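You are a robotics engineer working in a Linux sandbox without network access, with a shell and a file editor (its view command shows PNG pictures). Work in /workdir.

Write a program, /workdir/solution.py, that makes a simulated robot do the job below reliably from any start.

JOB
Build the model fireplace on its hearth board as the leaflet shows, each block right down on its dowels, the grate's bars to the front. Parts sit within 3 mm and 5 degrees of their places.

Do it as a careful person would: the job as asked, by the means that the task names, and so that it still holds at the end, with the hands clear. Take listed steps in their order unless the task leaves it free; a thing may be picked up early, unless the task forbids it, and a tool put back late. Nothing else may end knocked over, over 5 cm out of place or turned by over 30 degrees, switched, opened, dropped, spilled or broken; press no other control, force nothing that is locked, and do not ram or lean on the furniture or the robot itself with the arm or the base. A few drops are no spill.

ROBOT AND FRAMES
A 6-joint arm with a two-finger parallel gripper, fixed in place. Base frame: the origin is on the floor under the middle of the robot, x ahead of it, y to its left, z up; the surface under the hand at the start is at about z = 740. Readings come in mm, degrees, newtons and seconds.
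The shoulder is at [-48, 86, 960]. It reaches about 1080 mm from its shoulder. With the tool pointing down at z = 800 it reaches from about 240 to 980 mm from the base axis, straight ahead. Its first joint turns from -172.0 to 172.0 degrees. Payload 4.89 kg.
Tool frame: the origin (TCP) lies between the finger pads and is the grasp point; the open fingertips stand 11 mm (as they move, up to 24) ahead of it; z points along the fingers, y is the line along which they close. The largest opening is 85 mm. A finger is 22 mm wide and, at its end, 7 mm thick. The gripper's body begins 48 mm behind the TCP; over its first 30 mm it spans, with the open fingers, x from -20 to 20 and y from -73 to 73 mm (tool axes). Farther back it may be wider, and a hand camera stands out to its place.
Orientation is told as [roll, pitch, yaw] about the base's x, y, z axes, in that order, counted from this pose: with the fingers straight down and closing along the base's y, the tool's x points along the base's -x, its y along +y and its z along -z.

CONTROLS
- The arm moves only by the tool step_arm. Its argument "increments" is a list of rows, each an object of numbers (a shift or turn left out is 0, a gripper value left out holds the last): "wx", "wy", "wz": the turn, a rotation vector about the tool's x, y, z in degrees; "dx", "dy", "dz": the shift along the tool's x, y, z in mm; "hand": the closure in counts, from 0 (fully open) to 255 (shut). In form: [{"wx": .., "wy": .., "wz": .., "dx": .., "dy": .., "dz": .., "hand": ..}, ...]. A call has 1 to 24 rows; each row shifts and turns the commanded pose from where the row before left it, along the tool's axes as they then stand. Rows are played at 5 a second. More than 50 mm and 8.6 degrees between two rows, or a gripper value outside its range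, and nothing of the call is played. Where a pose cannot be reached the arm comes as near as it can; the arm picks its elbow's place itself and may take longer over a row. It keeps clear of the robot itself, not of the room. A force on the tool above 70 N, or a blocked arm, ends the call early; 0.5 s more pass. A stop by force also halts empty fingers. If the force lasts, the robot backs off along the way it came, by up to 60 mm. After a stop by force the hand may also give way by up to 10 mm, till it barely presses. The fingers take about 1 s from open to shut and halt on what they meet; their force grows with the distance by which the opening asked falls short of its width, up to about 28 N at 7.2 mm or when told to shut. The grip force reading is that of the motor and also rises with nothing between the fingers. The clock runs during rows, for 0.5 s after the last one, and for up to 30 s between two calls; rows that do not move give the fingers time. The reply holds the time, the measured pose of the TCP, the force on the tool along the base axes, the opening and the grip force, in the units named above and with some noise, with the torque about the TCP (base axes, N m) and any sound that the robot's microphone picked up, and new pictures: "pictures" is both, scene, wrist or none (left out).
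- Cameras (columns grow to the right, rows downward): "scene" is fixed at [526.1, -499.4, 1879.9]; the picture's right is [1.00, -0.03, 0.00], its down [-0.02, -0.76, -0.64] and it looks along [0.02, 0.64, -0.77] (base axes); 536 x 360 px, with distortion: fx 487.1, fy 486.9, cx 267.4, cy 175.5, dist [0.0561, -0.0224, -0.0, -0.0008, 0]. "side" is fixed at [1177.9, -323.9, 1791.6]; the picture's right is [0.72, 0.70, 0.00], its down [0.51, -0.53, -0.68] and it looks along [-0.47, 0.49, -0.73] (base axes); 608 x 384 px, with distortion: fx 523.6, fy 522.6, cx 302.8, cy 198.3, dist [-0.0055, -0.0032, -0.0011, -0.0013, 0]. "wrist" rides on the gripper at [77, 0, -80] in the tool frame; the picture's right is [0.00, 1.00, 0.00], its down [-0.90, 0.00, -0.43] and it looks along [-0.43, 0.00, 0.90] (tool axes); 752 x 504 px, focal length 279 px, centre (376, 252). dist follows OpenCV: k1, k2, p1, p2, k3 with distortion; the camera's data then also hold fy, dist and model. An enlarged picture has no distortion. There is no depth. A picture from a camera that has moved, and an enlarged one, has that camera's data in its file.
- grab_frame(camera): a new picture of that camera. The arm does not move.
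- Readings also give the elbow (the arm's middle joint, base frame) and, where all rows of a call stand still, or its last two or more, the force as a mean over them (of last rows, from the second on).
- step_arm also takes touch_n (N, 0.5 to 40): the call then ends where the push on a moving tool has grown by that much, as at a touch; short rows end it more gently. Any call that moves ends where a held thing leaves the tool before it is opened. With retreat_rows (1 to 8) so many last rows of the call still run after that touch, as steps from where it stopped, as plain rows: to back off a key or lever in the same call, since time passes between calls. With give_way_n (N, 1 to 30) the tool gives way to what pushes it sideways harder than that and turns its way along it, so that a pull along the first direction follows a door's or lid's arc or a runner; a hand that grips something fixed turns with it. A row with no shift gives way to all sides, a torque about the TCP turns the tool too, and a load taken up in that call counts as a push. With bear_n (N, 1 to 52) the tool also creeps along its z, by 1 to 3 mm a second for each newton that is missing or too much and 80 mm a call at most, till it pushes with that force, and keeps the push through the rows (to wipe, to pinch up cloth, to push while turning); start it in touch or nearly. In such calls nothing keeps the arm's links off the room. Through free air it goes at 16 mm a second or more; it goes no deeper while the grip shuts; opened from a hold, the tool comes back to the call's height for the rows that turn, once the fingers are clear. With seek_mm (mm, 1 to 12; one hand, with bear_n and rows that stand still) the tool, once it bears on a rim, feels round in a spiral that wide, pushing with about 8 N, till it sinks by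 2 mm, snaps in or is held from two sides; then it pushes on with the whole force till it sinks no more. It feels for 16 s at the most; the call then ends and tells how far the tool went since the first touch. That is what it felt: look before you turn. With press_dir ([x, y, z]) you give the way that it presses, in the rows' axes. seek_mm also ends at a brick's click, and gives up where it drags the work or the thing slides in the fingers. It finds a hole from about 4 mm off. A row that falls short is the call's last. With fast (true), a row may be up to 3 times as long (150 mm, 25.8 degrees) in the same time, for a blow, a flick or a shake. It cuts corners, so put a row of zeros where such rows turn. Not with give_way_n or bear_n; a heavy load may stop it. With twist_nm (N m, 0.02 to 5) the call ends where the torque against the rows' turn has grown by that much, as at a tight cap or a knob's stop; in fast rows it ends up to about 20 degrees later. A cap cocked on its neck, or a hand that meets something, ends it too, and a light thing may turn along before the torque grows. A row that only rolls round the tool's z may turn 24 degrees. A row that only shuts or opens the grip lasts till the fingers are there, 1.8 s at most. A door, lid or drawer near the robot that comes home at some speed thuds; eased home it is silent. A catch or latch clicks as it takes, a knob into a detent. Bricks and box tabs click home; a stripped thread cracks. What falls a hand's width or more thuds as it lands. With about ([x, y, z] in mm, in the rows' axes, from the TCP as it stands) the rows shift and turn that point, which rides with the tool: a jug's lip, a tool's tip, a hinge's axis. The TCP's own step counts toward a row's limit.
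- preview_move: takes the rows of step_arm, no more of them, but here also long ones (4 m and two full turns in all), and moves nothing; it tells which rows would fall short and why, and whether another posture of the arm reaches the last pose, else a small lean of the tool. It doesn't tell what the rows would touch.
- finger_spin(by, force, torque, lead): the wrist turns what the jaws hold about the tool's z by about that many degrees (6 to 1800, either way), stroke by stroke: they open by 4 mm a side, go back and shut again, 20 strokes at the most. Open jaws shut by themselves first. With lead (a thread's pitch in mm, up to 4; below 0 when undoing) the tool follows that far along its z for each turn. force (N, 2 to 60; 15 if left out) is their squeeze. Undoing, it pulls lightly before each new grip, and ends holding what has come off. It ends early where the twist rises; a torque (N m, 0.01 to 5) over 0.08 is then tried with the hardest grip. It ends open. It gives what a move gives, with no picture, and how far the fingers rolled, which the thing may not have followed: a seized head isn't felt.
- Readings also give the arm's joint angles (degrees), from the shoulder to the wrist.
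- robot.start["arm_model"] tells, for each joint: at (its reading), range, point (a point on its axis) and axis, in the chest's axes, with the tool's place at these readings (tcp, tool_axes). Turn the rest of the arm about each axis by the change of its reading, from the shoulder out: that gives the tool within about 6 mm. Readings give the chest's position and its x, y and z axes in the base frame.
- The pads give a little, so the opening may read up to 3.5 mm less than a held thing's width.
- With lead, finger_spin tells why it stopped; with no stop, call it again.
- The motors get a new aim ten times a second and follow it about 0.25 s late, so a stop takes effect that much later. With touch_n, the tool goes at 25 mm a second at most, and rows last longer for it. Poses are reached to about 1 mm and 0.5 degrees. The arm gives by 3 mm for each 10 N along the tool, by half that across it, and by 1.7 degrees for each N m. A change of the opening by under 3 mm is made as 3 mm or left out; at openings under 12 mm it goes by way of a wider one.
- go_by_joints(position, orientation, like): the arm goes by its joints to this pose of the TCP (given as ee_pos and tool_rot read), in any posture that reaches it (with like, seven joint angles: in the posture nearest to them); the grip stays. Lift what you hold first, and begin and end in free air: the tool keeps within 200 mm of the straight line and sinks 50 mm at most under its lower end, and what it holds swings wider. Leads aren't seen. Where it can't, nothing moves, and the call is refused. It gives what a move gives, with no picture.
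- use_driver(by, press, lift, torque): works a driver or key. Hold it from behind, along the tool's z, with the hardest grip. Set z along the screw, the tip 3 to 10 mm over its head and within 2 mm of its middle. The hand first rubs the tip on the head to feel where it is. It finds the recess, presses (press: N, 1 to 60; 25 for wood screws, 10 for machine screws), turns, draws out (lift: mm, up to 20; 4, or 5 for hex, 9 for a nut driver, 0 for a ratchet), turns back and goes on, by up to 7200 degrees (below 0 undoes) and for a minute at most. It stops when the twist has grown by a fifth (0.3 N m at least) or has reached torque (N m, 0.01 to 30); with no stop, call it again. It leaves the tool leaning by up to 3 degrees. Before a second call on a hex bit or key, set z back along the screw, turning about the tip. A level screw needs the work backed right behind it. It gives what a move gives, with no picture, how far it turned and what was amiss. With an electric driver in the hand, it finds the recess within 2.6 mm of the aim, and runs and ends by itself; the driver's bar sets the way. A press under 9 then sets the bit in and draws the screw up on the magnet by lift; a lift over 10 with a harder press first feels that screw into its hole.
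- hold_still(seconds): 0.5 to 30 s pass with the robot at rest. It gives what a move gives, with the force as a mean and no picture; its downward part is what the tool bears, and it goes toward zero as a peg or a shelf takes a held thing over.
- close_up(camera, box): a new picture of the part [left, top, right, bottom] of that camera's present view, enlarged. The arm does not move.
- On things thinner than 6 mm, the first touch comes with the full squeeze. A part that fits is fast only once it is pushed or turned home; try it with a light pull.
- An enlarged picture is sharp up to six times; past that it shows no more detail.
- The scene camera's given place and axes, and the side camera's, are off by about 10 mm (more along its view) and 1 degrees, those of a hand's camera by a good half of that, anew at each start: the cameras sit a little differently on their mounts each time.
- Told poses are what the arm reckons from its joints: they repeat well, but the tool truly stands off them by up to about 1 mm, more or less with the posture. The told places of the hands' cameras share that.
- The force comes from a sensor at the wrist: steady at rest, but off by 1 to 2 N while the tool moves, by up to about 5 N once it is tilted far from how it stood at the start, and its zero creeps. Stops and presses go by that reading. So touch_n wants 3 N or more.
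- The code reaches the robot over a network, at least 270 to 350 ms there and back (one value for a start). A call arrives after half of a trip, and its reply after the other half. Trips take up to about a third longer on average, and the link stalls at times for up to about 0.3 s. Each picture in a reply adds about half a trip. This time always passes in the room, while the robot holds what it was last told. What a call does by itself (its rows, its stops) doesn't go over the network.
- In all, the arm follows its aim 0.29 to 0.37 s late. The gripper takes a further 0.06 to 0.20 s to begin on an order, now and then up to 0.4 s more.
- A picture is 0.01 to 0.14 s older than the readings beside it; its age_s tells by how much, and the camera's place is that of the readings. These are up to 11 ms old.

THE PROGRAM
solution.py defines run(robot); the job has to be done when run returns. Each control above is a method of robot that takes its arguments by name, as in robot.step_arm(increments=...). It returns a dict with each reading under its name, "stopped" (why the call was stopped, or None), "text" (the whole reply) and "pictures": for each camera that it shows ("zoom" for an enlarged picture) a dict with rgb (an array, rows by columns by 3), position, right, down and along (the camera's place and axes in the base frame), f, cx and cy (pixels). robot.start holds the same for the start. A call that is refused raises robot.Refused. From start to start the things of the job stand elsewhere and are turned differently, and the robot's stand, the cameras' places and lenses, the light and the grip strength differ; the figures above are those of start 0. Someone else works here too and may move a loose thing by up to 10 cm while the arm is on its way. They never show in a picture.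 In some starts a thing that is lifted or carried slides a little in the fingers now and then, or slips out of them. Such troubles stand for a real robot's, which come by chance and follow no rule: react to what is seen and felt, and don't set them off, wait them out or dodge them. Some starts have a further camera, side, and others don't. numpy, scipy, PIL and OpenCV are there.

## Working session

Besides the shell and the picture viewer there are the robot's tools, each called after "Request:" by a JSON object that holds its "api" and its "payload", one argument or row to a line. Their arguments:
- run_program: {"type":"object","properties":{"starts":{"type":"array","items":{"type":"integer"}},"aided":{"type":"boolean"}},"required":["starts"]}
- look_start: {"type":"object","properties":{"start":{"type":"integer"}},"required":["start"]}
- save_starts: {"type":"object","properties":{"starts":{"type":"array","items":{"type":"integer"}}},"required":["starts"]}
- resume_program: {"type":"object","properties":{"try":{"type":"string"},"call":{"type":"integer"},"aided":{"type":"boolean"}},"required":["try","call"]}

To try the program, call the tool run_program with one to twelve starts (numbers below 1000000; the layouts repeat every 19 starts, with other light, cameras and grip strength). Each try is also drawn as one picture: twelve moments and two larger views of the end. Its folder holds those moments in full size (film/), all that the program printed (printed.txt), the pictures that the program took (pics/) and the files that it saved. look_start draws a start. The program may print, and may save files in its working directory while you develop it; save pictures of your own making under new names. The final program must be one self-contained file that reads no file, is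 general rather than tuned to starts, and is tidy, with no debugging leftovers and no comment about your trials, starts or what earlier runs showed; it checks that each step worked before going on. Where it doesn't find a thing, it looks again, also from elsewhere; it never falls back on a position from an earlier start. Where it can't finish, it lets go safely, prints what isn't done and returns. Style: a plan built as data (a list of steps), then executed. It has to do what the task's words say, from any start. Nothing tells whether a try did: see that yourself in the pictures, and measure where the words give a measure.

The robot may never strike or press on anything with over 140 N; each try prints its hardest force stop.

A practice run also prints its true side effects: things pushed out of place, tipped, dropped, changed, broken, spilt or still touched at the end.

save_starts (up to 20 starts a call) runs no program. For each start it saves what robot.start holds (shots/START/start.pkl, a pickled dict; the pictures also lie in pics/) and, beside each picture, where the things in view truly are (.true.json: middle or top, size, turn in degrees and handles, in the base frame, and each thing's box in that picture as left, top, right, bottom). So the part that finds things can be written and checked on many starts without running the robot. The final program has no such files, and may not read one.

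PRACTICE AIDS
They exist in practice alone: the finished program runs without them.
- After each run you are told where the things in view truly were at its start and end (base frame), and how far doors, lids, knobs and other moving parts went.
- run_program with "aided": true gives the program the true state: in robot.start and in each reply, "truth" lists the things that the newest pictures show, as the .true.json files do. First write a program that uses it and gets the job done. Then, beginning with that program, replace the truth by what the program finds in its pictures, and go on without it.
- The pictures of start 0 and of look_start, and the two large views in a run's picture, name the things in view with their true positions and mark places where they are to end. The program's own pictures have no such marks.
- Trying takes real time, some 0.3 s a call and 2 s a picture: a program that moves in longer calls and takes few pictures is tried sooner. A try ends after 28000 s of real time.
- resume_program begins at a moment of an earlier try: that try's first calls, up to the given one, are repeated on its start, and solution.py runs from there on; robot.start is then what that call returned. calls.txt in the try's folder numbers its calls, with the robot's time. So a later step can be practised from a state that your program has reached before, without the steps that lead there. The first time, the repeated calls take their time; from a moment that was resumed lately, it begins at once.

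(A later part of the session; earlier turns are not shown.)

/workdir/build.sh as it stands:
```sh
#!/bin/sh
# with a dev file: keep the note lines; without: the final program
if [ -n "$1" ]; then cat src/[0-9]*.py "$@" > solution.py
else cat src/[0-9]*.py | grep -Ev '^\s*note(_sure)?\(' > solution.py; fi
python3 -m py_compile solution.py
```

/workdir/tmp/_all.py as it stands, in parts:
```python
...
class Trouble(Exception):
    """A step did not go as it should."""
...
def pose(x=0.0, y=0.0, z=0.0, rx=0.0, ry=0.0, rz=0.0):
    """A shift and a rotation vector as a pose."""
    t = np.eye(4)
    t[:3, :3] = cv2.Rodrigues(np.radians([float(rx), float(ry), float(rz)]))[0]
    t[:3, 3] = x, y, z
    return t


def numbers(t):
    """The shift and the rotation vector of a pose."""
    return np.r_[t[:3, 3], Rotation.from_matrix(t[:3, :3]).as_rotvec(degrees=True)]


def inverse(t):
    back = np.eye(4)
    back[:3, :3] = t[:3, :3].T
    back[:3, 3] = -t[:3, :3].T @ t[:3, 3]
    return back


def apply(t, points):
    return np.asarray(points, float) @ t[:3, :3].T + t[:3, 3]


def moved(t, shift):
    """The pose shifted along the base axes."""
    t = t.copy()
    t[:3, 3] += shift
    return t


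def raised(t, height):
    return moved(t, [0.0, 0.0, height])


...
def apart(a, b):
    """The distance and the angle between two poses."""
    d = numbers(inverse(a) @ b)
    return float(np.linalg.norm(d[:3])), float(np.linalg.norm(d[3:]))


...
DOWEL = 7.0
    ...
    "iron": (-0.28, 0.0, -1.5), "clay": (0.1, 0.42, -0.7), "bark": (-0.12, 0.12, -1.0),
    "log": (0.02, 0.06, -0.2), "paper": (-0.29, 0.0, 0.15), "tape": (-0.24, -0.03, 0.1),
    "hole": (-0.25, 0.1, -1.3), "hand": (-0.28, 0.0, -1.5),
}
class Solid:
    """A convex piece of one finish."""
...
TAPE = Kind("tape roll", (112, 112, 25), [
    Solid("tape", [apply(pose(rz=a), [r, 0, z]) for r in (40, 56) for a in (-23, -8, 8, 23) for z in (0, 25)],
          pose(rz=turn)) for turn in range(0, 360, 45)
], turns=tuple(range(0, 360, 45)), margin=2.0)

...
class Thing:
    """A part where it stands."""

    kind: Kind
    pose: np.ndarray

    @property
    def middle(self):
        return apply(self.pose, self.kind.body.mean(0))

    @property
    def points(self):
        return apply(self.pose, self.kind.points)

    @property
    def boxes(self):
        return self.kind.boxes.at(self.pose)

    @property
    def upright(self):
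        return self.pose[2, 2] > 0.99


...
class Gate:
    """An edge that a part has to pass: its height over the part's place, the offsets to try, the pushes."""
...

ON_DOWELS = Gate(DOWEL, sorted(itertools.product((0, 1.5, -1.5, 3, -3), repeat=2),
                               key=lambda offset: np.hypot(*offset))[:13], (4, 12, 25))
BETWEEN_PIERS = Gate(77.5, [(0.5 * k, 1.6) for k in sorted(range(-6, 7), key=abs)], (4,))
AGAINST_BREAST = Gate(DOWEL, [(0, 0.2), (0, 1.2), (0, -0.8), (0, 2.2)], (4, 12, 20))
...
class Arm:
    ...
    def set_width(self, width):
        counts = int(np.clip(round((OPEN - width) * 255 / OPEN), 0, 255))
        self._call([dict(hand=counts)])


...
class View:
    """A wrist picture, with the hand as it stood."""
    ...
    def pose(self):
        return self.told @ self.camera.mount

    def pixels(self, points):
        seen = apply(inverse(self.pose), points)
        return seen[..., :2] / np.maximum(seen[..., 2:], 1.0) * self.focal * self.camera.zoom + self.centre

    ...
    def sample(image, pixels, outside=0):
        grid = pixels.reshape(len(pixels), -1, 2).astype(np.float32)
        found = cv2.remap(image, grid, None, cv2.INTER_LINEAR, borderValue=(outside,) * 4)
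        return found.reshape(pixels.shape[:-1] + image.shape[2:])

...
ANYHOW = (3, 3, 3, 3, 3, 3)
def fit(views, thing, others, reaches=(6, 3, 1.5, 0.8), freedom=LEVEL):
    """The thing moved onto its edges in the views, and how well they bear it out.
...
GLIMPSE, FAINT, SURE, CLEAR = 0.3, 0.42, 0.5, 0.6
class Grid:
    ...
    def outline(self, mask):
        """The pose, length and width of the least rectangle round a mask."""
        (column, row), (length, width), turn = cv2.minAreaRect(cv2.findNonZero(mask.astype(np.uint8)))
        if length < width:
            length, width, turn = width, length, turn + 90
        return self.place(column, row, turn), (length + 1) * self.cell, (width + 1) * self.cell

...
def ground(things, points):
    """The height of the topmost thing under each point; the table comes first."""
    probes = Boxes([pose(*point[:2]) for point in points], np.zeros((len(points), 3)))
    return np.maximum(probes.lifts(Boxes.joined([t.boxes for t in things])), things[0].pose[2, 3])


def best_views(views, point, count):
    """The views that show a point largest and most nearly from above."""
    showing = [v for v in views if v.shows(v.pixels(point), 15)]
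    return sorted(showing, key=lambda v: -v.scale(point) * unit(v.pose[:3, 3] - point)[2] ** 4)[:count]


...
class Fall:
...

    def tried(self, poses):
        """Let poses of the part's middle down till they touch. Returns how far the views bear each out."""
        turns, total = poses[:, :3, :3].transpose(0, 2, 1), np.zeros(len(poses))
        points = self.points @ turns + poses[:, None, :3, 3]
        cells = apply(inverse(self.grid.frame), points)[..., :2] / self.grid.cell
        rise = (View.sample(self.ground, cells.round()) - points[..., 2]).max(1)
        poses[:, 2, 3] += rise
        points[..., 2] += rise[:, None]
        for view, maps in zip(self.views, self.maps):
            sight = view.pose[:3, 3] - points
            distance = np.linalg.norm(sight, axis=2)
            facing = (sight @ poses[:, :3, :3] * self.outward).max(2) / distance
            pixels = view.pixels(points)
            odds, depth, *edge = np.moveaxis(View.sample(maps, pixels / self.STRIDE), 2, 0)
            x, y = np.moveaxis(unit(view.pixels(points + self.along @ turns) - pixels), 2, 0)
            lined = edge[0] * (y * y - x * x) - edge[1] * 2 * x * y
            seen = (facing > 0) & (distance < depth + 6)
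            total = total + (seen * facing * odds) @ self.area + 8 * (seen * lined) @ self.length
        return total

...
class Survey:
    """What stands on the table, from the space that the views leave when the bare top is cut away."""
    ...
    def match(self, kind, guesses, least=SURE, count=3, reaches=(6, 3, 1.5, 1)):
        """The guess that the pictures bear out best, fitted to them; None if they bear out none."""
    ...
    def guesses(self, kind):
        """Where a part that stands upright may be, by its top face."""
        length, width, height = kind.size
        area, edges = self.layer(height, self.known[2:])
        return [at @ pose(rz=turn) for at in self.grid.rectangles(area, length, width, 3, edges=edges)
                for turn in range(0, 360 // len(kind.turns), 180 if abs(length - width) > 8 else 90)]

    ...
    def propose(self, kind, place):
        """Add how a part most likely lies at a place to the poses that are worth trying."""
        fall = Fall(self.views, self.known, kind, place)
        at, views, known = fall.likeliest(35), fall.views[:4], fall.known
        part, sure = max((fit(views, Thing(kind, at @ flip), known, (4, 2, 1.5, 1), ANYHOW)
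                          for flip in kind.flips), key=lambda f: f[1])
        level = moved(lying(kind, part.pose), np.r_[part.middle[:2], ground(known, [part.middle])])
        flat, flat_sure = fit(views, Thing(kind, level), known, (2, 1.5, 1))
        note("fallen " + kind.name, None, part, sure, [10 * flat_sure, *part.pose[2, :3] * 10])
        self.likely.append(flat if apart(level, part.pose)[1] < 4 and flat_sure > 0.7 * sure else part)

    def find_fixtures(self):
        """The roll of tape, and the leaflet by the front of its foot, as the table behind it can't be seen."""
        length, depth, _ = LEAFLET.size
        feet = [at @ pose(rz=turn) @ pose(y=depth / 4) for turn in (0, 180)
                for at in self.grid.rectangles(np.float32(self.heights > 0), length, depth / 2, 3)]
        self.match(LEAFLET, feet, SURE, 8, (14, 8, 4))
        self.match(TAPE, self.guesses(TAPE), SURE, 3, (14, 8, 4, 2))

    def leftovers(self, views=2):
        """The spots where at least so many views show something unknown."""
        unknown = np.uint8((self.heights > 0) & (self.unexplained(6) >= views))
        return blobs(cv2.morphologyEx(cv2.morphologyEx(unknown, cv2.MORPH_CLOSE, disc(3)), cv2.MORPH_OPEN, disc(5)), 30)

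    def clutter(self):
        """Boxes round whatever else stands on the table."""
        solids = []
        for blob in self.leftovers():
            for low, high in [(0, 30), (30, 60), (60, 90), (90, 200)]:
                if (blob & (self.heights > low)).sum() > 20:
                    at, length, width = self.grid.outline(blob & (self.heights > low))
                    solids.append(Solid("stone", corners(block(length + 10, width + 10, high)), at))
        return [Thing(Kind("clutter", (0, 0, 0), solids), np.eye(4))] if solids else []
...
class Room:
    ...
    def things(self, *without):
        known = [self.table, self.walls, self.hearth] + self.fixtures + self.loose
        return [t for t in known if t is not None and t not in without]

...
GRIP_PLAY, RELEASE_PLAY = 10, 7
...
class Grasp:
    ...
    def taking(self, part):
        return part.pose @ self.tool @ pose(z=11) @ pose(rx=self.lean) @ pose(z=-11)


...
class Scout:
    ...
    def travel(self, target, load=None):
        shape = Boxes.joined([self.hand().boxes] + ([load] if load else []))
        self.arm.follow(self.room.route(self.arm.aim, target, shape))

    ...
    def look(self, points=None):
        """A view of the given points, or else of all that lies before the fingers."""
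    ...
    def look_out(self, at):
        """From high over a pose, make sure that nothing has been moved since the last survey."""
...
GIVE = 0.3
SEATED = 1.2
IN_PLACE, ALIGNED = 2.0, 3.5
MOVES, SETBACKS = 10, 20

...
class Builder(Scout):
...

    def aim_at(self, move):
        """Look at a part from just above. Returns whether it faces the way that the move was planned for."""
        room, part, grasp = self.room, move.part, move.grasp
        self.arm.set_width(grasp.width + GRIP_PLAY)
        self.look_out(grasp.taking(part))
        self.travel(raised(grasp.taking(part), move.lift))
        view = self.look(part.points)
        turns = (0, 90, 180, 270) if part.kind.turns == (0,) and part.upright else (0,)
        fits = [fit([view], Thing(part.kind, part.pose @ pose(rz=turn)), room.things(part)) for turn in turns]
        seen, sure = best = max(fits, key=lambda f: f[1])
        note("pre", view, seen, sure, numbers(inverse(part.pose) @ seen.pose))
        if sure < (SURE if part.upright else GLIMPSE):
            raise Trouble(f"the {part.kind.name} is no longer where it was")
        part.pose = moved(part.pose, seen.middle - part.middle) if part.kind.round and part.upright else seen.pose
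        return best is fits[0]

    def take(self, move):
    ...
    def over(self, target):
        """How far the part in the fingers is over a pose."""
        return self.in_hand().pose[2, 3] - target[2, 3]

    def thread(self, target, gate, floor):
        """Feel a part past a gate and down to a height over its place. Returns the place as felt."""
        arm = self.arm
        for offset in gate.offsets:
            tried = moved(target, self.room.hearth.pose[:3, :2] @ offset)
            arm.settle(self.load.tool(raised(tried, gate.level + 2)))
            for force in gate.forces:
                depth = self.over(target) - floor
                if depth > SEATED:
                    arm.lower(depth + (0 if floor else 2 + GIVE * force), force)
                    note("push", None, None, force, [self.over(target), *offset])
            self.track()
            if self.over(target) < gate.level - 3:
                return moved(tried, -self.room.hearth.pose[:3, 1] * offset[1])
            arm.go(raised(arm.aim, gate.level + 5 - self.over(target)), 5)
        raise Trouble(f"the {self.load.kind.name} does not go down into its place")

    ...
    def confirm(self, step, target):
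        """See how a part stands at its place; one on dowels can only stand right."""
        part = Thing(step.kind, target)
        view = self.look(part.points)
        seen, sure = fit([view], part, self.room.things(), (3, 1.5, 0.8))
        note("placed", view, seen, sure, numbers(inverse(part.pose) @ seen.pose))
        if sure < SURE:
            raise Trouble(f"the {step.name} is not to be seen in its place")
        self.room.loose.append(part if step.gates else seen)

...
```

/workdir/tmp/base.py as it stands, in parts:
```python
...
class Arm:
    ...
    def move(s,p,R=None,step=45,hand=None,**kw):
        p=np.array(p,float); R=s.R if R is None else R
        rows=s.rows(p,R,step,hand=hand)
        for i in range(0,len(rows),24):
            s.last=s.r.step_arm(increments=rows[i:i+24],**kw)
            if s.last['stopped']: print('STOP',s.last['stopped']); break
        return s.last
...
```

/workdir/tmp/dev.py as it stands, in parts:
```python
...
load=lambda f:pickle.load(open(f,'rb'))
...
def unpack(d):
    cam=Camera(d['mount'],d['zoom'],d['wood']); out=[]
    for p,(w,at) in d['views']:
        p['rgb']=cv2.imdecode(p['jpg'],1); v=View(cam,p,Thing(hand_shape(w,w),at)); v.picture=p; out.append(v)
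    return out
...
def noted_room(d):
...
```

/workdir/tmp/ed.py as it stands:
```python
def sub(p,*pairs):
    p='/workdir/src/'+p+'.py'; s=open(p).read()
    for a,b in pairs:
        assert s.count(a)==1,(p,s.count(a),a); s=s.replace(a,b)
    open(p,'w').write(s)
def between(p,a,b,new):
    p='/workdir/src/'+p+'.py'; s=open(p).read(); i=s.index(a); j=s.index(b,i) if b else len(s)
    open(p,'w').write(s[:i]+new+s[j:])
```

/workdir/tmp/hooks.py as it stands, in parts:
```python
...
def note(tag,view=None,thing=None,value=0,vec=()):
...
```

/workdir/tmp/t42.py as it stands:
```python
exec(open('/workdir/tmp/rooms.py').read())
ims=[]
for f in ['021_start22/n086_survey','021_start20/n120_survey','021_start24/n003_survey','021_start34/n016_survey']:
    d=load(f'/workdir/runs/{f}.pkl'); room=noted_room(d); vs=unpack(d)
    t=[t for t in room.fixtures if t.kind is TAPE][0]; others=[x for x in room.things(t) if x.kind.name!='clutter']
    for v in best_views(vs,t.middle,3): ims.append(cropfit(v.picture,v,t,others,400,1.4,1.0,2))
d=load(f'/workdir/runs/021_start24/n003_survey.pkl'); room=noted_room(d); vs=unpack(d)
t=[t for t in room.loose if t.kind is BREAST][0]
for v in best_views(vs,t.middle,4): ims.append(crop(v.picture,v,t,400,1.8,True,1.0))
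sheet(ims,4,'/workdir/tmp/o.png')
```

View /workdir/tmp/o.png

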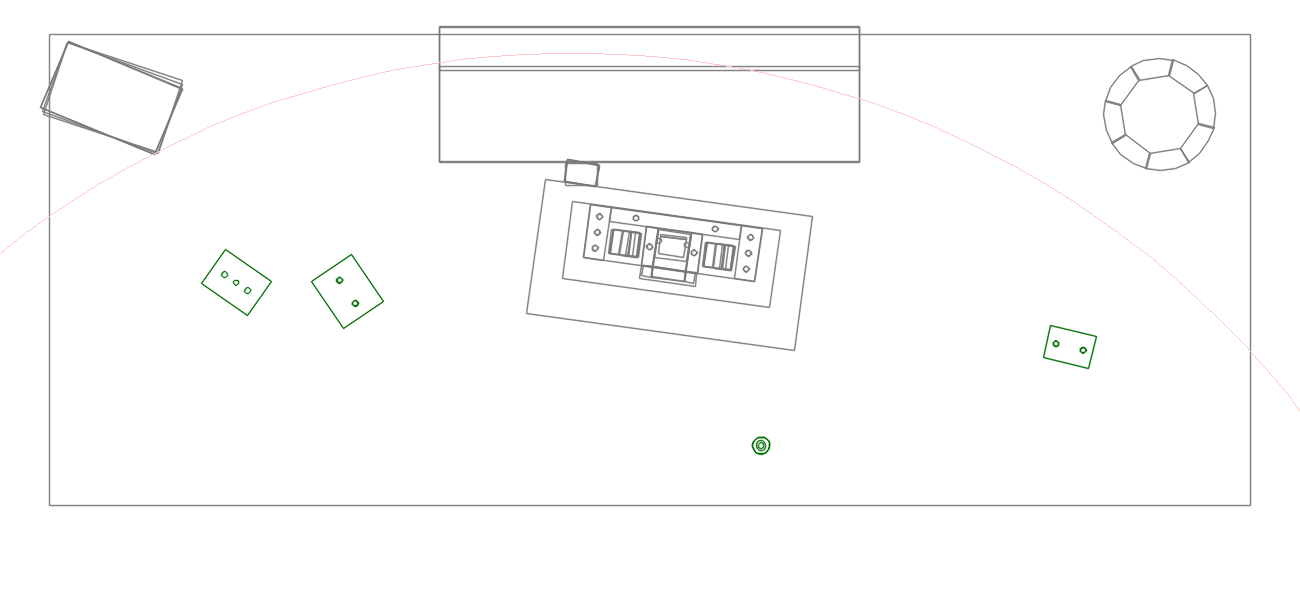

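```bash
cd /workdir && cp -r src tmp/src_ctx6 && cat > tmp/e1.py <<'EOF'
exec(open('/workdir/tmp/ed.py').read())
sub('20_parts',
('''"log": (0.02, 0.06, -0.2), "paper": (-0.29, 0.0, 0.15), "tape": (-0.24, -0.03, 0.1),
    "hole": (-0.25, 0.1, -1.3), "hand": (-0.28, 0.0, -1.5),''',
'''"log": (0.02, 0.06, -0.2), "paper": (-0.29, 0.0, 0.15), "tape": (-0.24, -0.03, 0.1),
    "card": (-0.13, 0.0, -0.6), "hole": (-0.25, 0.1, -1.3), "hand": (-0.28, 0.0, -1.5),'''),
('''    Solid("tape", [apply(pose(rz=a), [r, 0, z]) for r in (40, 56) for a in (-23, -8, 8, 23) for z in (0, 25)],
          pose(rz=turn)) for turn in range(0, 360, 45)
''','''    Solid(finish, [apply(pose(rz=a), [r, 0, z]) for r in radii for a in (-23, -8, 8, 23) for z in heights],
          pose(rz=turn))
    for finish, radii, heights in [("card", (40, 56), (0, 24.8)), ("tape", (43, 56), (24.9, 25))]
    for turn in range(0, 360, 45)
'''),
('''    """A part where it stands."""

    kind: Kind
    pose: np.ndarray
''','''    """A part where it stands; lead tells how much better it has been seen to fit so than turned round."""

    kind: Kind
    pose: np.ndarray
    lead: float = 0.0
'''),
('''ON_DOWELS = Gate(DOWEL, sorted(itertools.product((0, 1.5, -1.5, 3, -3), repeat=2),
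                               key=lambda offset: np.hypot(*offset))[:13], (4, 12, 25))
''','''ON_DOWELS = Gate(DOWEL, [(0, 0)] + [apply(pose(rz=turn + 30 * ring), [0, radius, 0])[:2]
                                    for ring, radius in enumerate((1.3, 2.25, 2.6))
                                    for turn in (0, 180, 60, 240, 120, 300)], (4, 12, 25))
'''))
sub('45_search',
('''    def tried(self, poses):''','''    def sunk(self, points):
        """How far the deepest of some points lies under the top of what is there."""
        cells = apply(inverse(self.grid.frame), points)[..., :2] / self.grid.cell
        return (View.sample(self.ground, cells.round()) - points[..., 2]).max(-1)

    def tried(self, poses):'''),
('''        cells = apply(inverse(self.grid.frame), points)[..., :2] / self.grid.cell
        rise = (View.sample(self.ground, cells.round()) - points[..., 2]).max(1)
        poses[''','''        rise = self.sunk(points)
        poses['''),
('''        part, sure = max((fit(views, Thing(kind, at @ flip), known, (4, 2, 1.5, 1), ANYHOW)
                          for flip in kind.flips), key=lambda f: f[1])
''','''        flips = [Thing(kind, at @ flip) for flip in kind.flips]
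        depths = np.array([fall.sunk(flip.points) for flip in flips])
        part, sure = max((fit(views, flip, known, (4, 2, 1.5, 1), ANYHOW)
                          for flip in itertools.compress(flips, depths < depths.min() + DOWEL - 2)),
                         key=lambda f: f[1])
'''),
('''        feet = [at @ pose(rz=turn) @ pose(y=depth / 4) for turn in (0, 180)
                for at in''','''        feet = [at @ pose(rz=180 * (at[:3, 1] @ self.table.pose[:3, 1] < 0)) @ pose(y=depth / 4)
                for at in'''),
('''        """Boxes round whatever else stands on the table."""
        solids = []
        for blob in self.leftovers():
            for low, high in [(0, 30), (30, 60), (60, 90), (90, 200)]:
                if (blob & (self.heights > low)).sum() > 20:
''','''        """Boxes round whatever else stands on the table; a small spot is low, or under a part its shadow."""
        solids, level = [], self.table.pose[2, 3]
        for blob in self.leftovers():
            at, size, _ = self.grid.outline(blob)
            if size < 45 and ground(self.known[:1] + self.known[2:], [at[:3, 3]]) > level + 1:
                continue
            for low, high in [(0, 30), (30, 60), (60, 90), (90, 200)]:
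                if low < 2 * size and (blob & (self.heights > low)).sum() > 20:
'''))
sub('70_build',
('''    def aim_at(self, move):
        """Look at a part from just above. Returns whether it faces the way that the move was planned for."""
        room, part, grasp = self.room, move.part, move.grasp
        self.arm.set_width(grasp.width + GRIP_PLAY)
        self.look_out(grasp.taking(part))
        self.travel(raised(grasp.taking(part), move.lift))
        view = self.look(part.points)
        turns = (0, 90, 180, 270) if part.kind.turns == (0,) and part.upright else (0,)
        fits = [fit([view], Thing(part.kind, part.pose @ pose(rz=turn)), room.things(part)) for turn in turns]
        seen, sure = best = max(fits, key=lambda f: f[1])
        note("pre", view, seen, sure, numbers(inverse(part.pose) @ seen.pose))
        if sure < (SURE if part.upright else GLIMPSE):
            raise Trouble(f"the {part.kind.name} is no longer where it was")
        part.pose = moved(part.pose, seen.middle - part.middle) if part.kind.round and part.upright else seen.pose
        return best is fits[0]
''','''    def sight(self, part, reaches):
        """A part as a new picture shows it, perhaps facing another way, and how sure that is."""
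        view, others = self.look(part.points), self.room.things(part)
        turns = (0, 90, 180, 270) if part.kind.turns == (0,) and part.upright else (0,)
        fits = [fit([view], Thing(part.kind, part.pose @ pose(rz=turn)), others, reaches) for turn in turns]
        scores = [sure + part.lead * (turn == 0) for (_, sure), turn in zip(fits, turns)]
        seen, sure = fits[np.argmax(scores)]
        seen.lead = min(np.diff(sorted([0] + scores))[-1], 0.2)
        note("pre" if reaches[0] > 3 else "placed", view, seen, sure, [*numbers(inverse(part.pose) @ seen.pose), 100 * seen.lead])
        if part.kind.round and part.upright:
            seen.pose = moved(part.pose, seen.middle - part.middle)
        return seen, sure

    def aim_at(self, move):
        """Look at a part from just above. Returns whether it faces the way that the move was planned for."""
        part, grasp, planned = move.part, move.grasp, move.part.pose
        self.look_out(grasp.taking(part))
        self.arm.set_width(grasp.width + GRIP_PLAY)
        self.travel(raised(grasp.taking(part), move.lift))
        seen, sure = self.sight(part, (6, 3, 1.5, 0.8))
        if sure < (SURE if part.upright else GLIMPSE):
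            raise Trouble(f"the {part.kind.name} is no longer where it was")
        part.pose, part.lead = seen.pose, seen.lead
        return apart(planned, part.pose)[1] < 45
'''),
('''        part = Thing(step.kind, target)
        view = self.look(part.points)
        seen, sure = fit([view], part, self.room.things(), (3, 1.5, 0.8))
        note("placed", view, seen, sure, numbers(inverse(part.pose) @ seen.pose))
''','''        part = Thing(step.kind, target, lead=0.1)
        seen, sure = self.sight(part, (3, 1.5, 0.8))
'''),
('''                depth = self.over(target) - floor
                if depth > SEATED:
''','''                depth = self.over(target) - floor
                if depth > SEATED and (force <= GENTLE or self.over(target) < gate.level - 0.8):
'''),
('''SEATED = 1.2
''','''SEATED = 1.2
GENTLE = 12
'''))
EOF
python3 tmp/e1.py && cat > tmp/t44.py <<'EOF'
exec(open('/workdir/tmp/rooms.py').read())
for f in sorted(glob.glob('/workdir/runs/021_*/n*_survey.pkl')):
    d=load(f); room=noted_room(d); vs=unpack(d)
    if len(room.loose)==0 or len(vs)>13: continue
    t0=time.time()
    S=Survey(vs,[room.table,room.walls,room.hearth],[]); S.find_fixtures(); fx=[(t.kind.name[:4],round(t.sure,2)) for t in S.known[3:]]
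    S.known+=room.loose
    cl=[(tuple(np.round(apply(inverse(room.table.pose),so.frame[:3,3])[:2]).astype(int).tolist()),int(so.own[:,2].max())) for t in S.clutter() for so in t.kind.solids]
    print(f[14:-11],fx,[c for c in cl if c[0][0]>-500],round(time.time()-t0,1))
EOF
python3 tmp/t44.py
```

```text
021_start20/n003 [('leaf', np.float64(0.87)), ('tape', np.float64(0.63))] [] 1.7
021_start20/n008 [('leaf', np.float64(0.99)), ('tape', np.float64(0.54))] [] 1.3
021_start20/n105 [('leaf', np.float64(0.91)), ('tape', np.float64(0.56))] [((-85, -171), 30), ((-86, -167), 60), ((-85, -159), 90), ((-76, -149), 200)] 1.3
021_start20/n107 [('leaf', np.float64(0.91)), ('tape', np.float64(0.56))] [] 1.4
021_start20/n118 [('leaf', np.float64(0.97)), ('tape', np.float64(0.57))] [((-81, -154), 30), ((-80, -151), 60), ((-78, -143), 90), ((-72, -132), 200)] 1.3
021_start20/n120 [('leaf', np.float64(0.97)), ('tape', np.float64(0.57))] [] 1.5
021_start22/n003 [('leaf', np.float64(0.91))] [((494, 149), 30), ((494, 148), 60), ((506, 154), 90), ((505, 154), 200), ((531, 190), 30), ((536, 189), 60)] 1.4
021_start22/n082 [('leaf', np.float64(0.9)), ('tape', np.float64(0.5))] [] 1.2
021_start22/n084 [('leaf', np.float64(0.9))] [((477, 174), 30), ((476, 184), 60), ((478, 185), 90), ((478, 185), 200)] 1.2
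021_start22/n086 [('leaf', np.float64(0.93))] [((476, 172), 30), ((476, 173), 60), ((477, 187), 90), ((477, 187), 200)] 1.1
021_start24/n003 [('leaf', np.float64(0.74)), ('tape', np.float64(0.52))] [] 1.6
021_start24/n032 [('leaf', np.float64(0.96)), ('tape', np.float64(0.5))] [] 1.3
021_start25/n003 [('leaf', np.float64(0.93)), ('tape', np.float64(0.52))] [] 1.6
021_start25/n008 [('leaf', np.float64(0.97))] [((507, 172), 30), ((501, 166), 60), ((478, 155), 90), ((480, 183), 200)] 1.2
021_start28/n003 [('leaf', np.float64(0.82))] [((514, 159), 30), ((507, 156), 60), ((498, 158), 90), ((500, 161), 200), ((-300, 201), 30), ((-299, 201), 60), ((-298, 201), 90), ((-297, 201), 200), ((-221, 199), 30), ((-222, 199), 60)] 1.4
021_start28/n012 [('leaf', np.float64(0.98))] [((513, 159), 30), ((508, 154), 60), ((496, 155), 90), ((497, 159), 200)] 1.2
021_start34/n003 [('leaf', np.float64(0.78))] [((515, 157), 30), ((508, 157), 60), ((516, 159), 90), ((517, 161), 200)] 1.5
021_start34/n016 [('leaf', np.float64(0.94))] [((501, 158), 30), ((501, 158), 60), ((501, 159), 90), ((501, 159), 200)] 1.2
021_start35/n003 [('leaf', np.float64(0.71)), ('tape', np.float64(0.54))] [] 1.6
021_start36/n003 [('leaf', np.float64(0.72)), ('tape', np.float64(0.52))] [] 1.5
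021_start36/n067 [('leaf', np.float64(1.0))] [((499, 159), 30), ((499, 159), 60), ((497, 158), 90), ((493, 200), 200), ((-68, 96), 30), ((-68, 97), 60)] 1.3
021_start36/n096 [('leaf', np.float64(0.95))] [((502, 159), 30), ((505, 158), 60), ((503, 158), 90), ((496, 201), 200), ((457, 154), 30)] 1.2
```

```bash
cd /workdir && cat > tmp/e2.py <<'EOF'
exec(open('/workdir/tmp/ed.py').read())
sub('20_parts',('''    "card": (-0.13, 0.0, -0.6), "hole"''','''    "hole"'''),('[("card", (40, 56)','[("wood", (40, 56)'))
EOF
python3 tmp/e2.py; sed -i 's/^d=load(f.\/workdir\/runs\/021_start24.n003.*$/sheet(ims,4,"\/workdir\/tmp\/o.png"); sys.exit()/' tmp/t42.py; python3 tmp/t42.py; python3 tmp/t44.py | sed 's/np.float64//g' | cut -c1-100
```

```text
021_start20/n003 [('leaf', (0.87)), ('tape', (0.61))] [] 1.6
021_start20/n008 [('leaf', (0.99)), ('tape', (0.61))] [] 1.3
021_start20/n105 [('leaf', (0.91)), ('tape', (0.61))] [((-85, -171), 30), ((-86, -167), 60), ((-85, 
021_start20/n107 [('leaf', (0.91)), ('tape', (0.61))] [] 1.6
021_start20/n118 [('leaf', (0.97)), ('tape', (0.6))] [((-81, -154), 30), ((-80, -151), 60), ((-78, -
021_start20/n120 [('leaf', (0.97)), ('tape', (0.6))] [] 1.5
021_start22/n003 [('leaf', (0.91)), ('tape', (0.52))] [] 1.6
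021_start22/n082 [('leaf', (0.9)), ('tape', (0.53))] [] 1.2
021_start22/n084 [('leaf', (0.9)), ('tape', (0.57))] [] 1.2
021_start22/n086 [('leaf', (0.93)), ('tape', (0.57))] [] 1.2
021_start24/n003 [('leaf', (0.74)), ('tape', (0.69))] [] 1.6
021_start24/n032 [('leaf', (0.96)), ('tape', (0.62))] [] 1.2
021_start25/n003 [('leaf', (0.93)), ('tape', (0.62))] [] 1.5
021_start25/n008 [('leaf', (0.97)), ('tape', (0.59))] [] 1.1
021_start28/n003 [('leaf', (0.82)), ('tape', (0.6))] [((-300, 201), 30), ((-299, 201), 60), ((-298, 
021_start28/n012 [('leaf', (0.98)), ('tape', (0.58))] [] 1.1
021_start34/n003 [('leaf', (0.78)), ('tape', (0.64))] [] 1.4
021_start34/n016 [('leaf', (0.94)), ('tape', (0.53))] [] 1.1
021_start35/n003 [('leaf', (0.71)), ('tape', (0.58))] [] 1.4
021_start36/n003 [('leaf', (0.72)), ('tape', (0.65))] [] 1.4
021_start36/n067 [('leaf', (1.0)), ('tape', (0.62))] [((-68, 96), 30), ((-68, 97), 60)] 1.2
021_start36/n096 [('leaf', (0.95)), ('tape', (0.62))] [] 1.1
```

View /workdir/tmp/o.png

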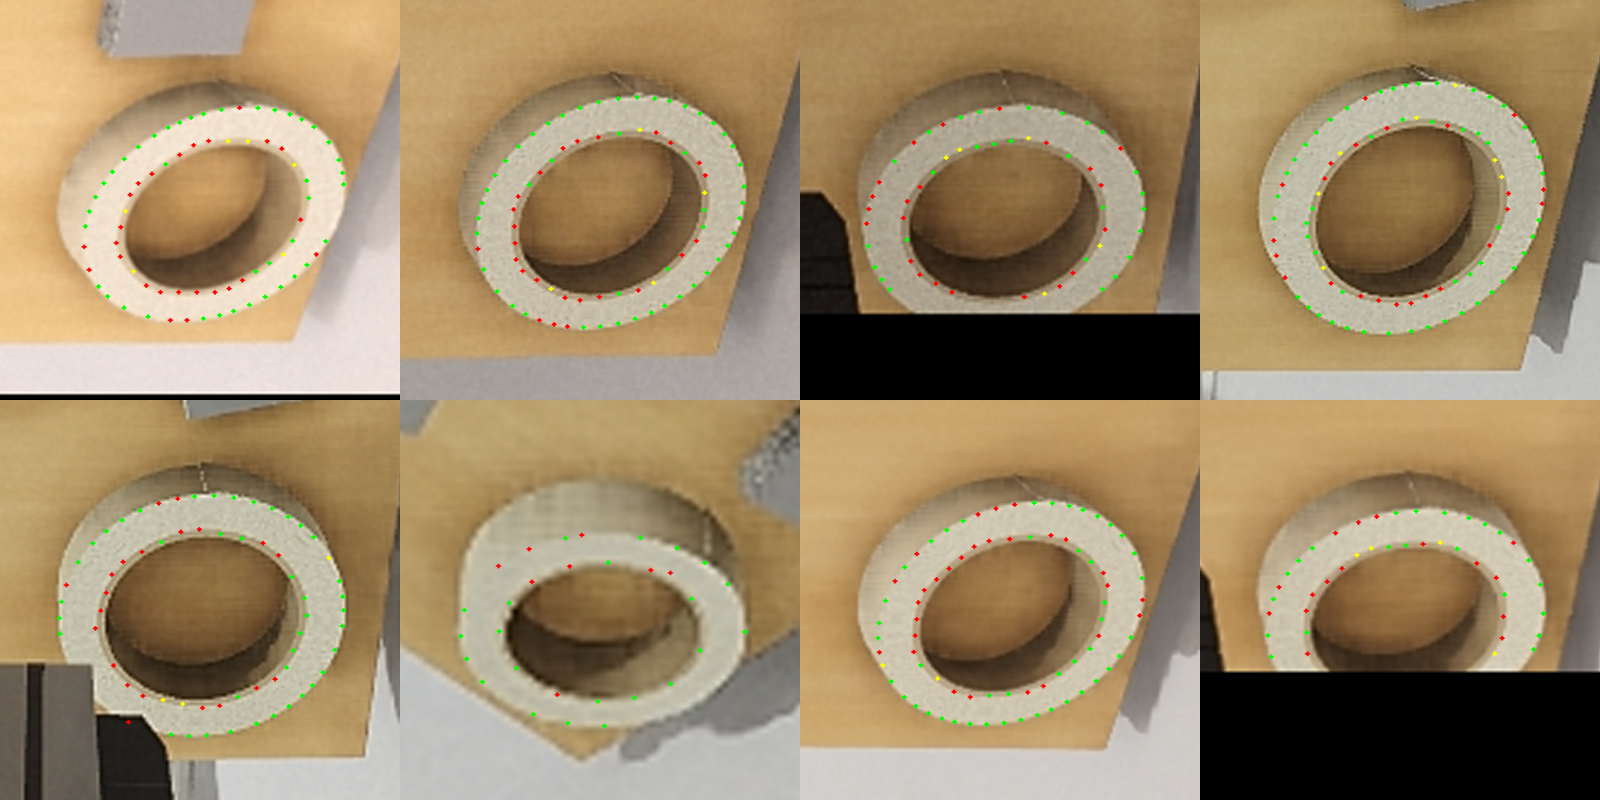

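```bash
cd /workdir && cat > tmp/t45.py <<'EOF'
exec(open('/workdir/tmp/rooms.py').read())
for f in sorted(glob.glob('/workdir/runs/021_*/n003_survey.pkl')):
    d=load(f); room=noted_room(d); vs=unpack(d)
    S=Survey(vs,[room.table,room.walls,room.hearth],[]); S.find_fixtures(); t=S.known[-1]
    v=best_views(vs,t.middle,1)[0]; a=np.radians(np.arange(0,360,10)); ring=lambda r,z:np.median(View.sample(v.colour,v.pixels(apply(t.pose,np.c_[r*np.cos(a),r*np.sin(a),0*a+z]))),0)
    print(f[14:-16],ring(49,25),ring(40,25),ring(70,0))
EOF
python3 tmp/t45.py
```

```text
021_start20 [-0.26 -0.04  0.21] [-0.17 -0.01  0.03] [ 0.03  0.   -0.03]
021_start22 [-0.25 -0.02  0.21] [-0.17 -0.01  0.06] [ 0.   -0.    0.02]
021_start24 [-0.3  -0.03  0.26] [-0.21 -0.01  0.11] [ 0.01 -0.01  0.03]
021_start25 [-0.24 -0.04  0.13] [-0.17 -0.03 -0.03] [ 0.   -0.   -0.09]
021_start28 [-0.27 -0.05  0.34] [-0.19 -0.02  0.16] [ 0.   -0.    0.11]
021_start34 [-0.29 -0.05  0.22] [-0.21 -0.02  0.05] [-0.   -0.01 -0.  ]
021_start35 [-0.25 -0.03  0.12] [-0.17 -0.01 -0.02] [ 0.   -0.   -0.06]
021_start36 [-0.27 -0.01  0.11] [-0.18  0.   -0.03] [ 0.01  0.   -0.07]
```

```bash
cd /workdir && cat > tmp/e3.py <<'EOF'
exec(open('/workdir/tmp/ed.py').read())
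sub('20_parts',('"tape": (-0.24, -0.03, 0.1)','"tape": (-0.2, -0.03, 0.2)'),('("tape", (43, 56)','("tape", (42, 56)'))
sub('45_search',('self.match(TAPE, self.guesses(TAPE), SURE,','self.match(TAPE, self.guesses(TAPE), FAINT,'))
EOF
python3 tmp/e3.py; cat > tmp/t46.py <<'EOF'
exec(open('/workdir/tmp/rooms.py').read())
for f in sorted(glob.glob('/workdir/runs/021_*/n*_survey.pkl')):
    d=load(f); room=noted_room(d); vs=unpack(d)
    if len(vs)>13: continue
    S=Survey(vs,[room.table,room.walls,room.hearth],[]); S.find_fixtures(); S.known=[t for t in S.known if t.kind is not TAPE]
    fits=[fit(best_views(vs,t.middle,3),t,S.known,(14,8,4,2)) for t in [Thing(TAPE,g) for g in S.guesses(TAPE)]]
    print(f[14:-11],[(tuple(np.round(apply(inverse(room.table.pose),t.middle)[:2]).astype(int).tolist()),round(float(s),2)) for t,s in fits])
EOF
python3 tmp/t46.py
```

```text
021_start20/n001 [((510, 156), 0.7), ((497, 146), 0.16), ((356, 141), 0.04)]
021_start20/n003 [((510, 156), 0.63), ((510, 157), 0.66), ((356, 140), 0.05)]
021_start20/n008 [((510, 156), 0.61), ((358, 139), 0.04), ((-532, 174), 0.1)]
021_start20/n105 [((510, 156), 0.68), ((-67, -166), 0.05), ((-532, 172), 0.07)]
021_start20/n107 [((510, 156), 0.68), ((-531, 173), 0.09), ((-70, -171), 0.05)]
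021_start20/n118 [((510, 157), 0.74), ((-69, -168), 0.08), ((-531, 178), 0.09)]
021_start20/n120 [((510, 157), 0.74), ((-531, 178), 0.09), ((497, 157), 0.08)]
021_start22/n001 [((510, 158), 0.57), ((381, 93), 0.04), ((374, 138), 0.06)]
021_start22/n003 [((511, 157), 0.66), ((-530, 171), 0.1), ((381, 94), 0.04)]
021_start22/n082 [((511, 157), 0.63), ((-531, 177), 0.09), ((383, 93), 0.05)]
021_start22/n084 [((511, 157), 0.56), ((-531, 177), 0.08), ((382, 94), 0.05)]
021_start22/n086 [((511, 157), 0.61), ((-531, 176), 0.08), ((383, 93), 0.07)]
021_start24/n001 [((509, 157), 0.64), ((297, 166), 0.03), ((498, 142), 0.09)]
021_start24/n003 [((510, 156), 0.75), ((300, 164), 0.05), ((501, 142), 0.09)]
021_start24/n032 [((511, 156), 0.69), ((297, 166), 0.05), ((-531, 176), 0.08)]
021_start25/n001 [((510, 157), 0.67), ((-532, 174), 0.07), ((496, 140), 0.08)]
021_start25/n003 [((510, 157), 0.69), ((-532, 176), 0.11), ((498, 141), 0.08)]
021_start25/n008 [((510, 158), 0.62), ((-533, 175), 0.06), ((518, -139), 0.0)]
021_start28/n001 [((510, 156), 0.72), ((-263, 160), 0.12), ((502, 137), 0.07)]
021_start28/n003 [((510, 156), 0.68), ((506, 144), 0.12), ((-262, 159), 0.1)]
021_start28/n012 [((510, 156), 0.66), ((-531, 176), 0.1), ((-264, 160), 0.1)]
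021_start34/n001 [((499, 144), 0.14), ((509, 155), 0.64), ((266, 123), 0.04)]
021_start34/n003 [((511, 156), 0.76), ((269, 121), 0.05), ((306, 68), 0.05)]
021_start34/n016 [((511, 156), 0.67), ((-531, 173), 0.06), ((103, -164), 0.05)]
021_start35/n001 [((509, 155), 0.65), ((-531, 174), 0.09), ((275, 45), 0.05)]
021_start35/n003 [((510, 156), 0.64), ((275, 44), 0.04), ((-533, 173), 0.1)]
021_start36/n001 [((509, 156), 0.65), ((-532, 176), 0.11), ((510, 156), 0.66)]
021_start36/n003 [((510, 156), 0.7), ((510, 156), 0.7), ((-533, 175), 0.12)]
021_start36/n067 [((510, 156), 0.67), ((-532, 175), 0.12), ((361, 60), 0.04)]
021_start36/n096 [((510, 156), 0.66), ((-534, 173), 0.08), ((493, 157), 0.05)]
```

```bash
cd /workdir && ./build.sh tmp/hooks.py
```

```text
(no output)
```

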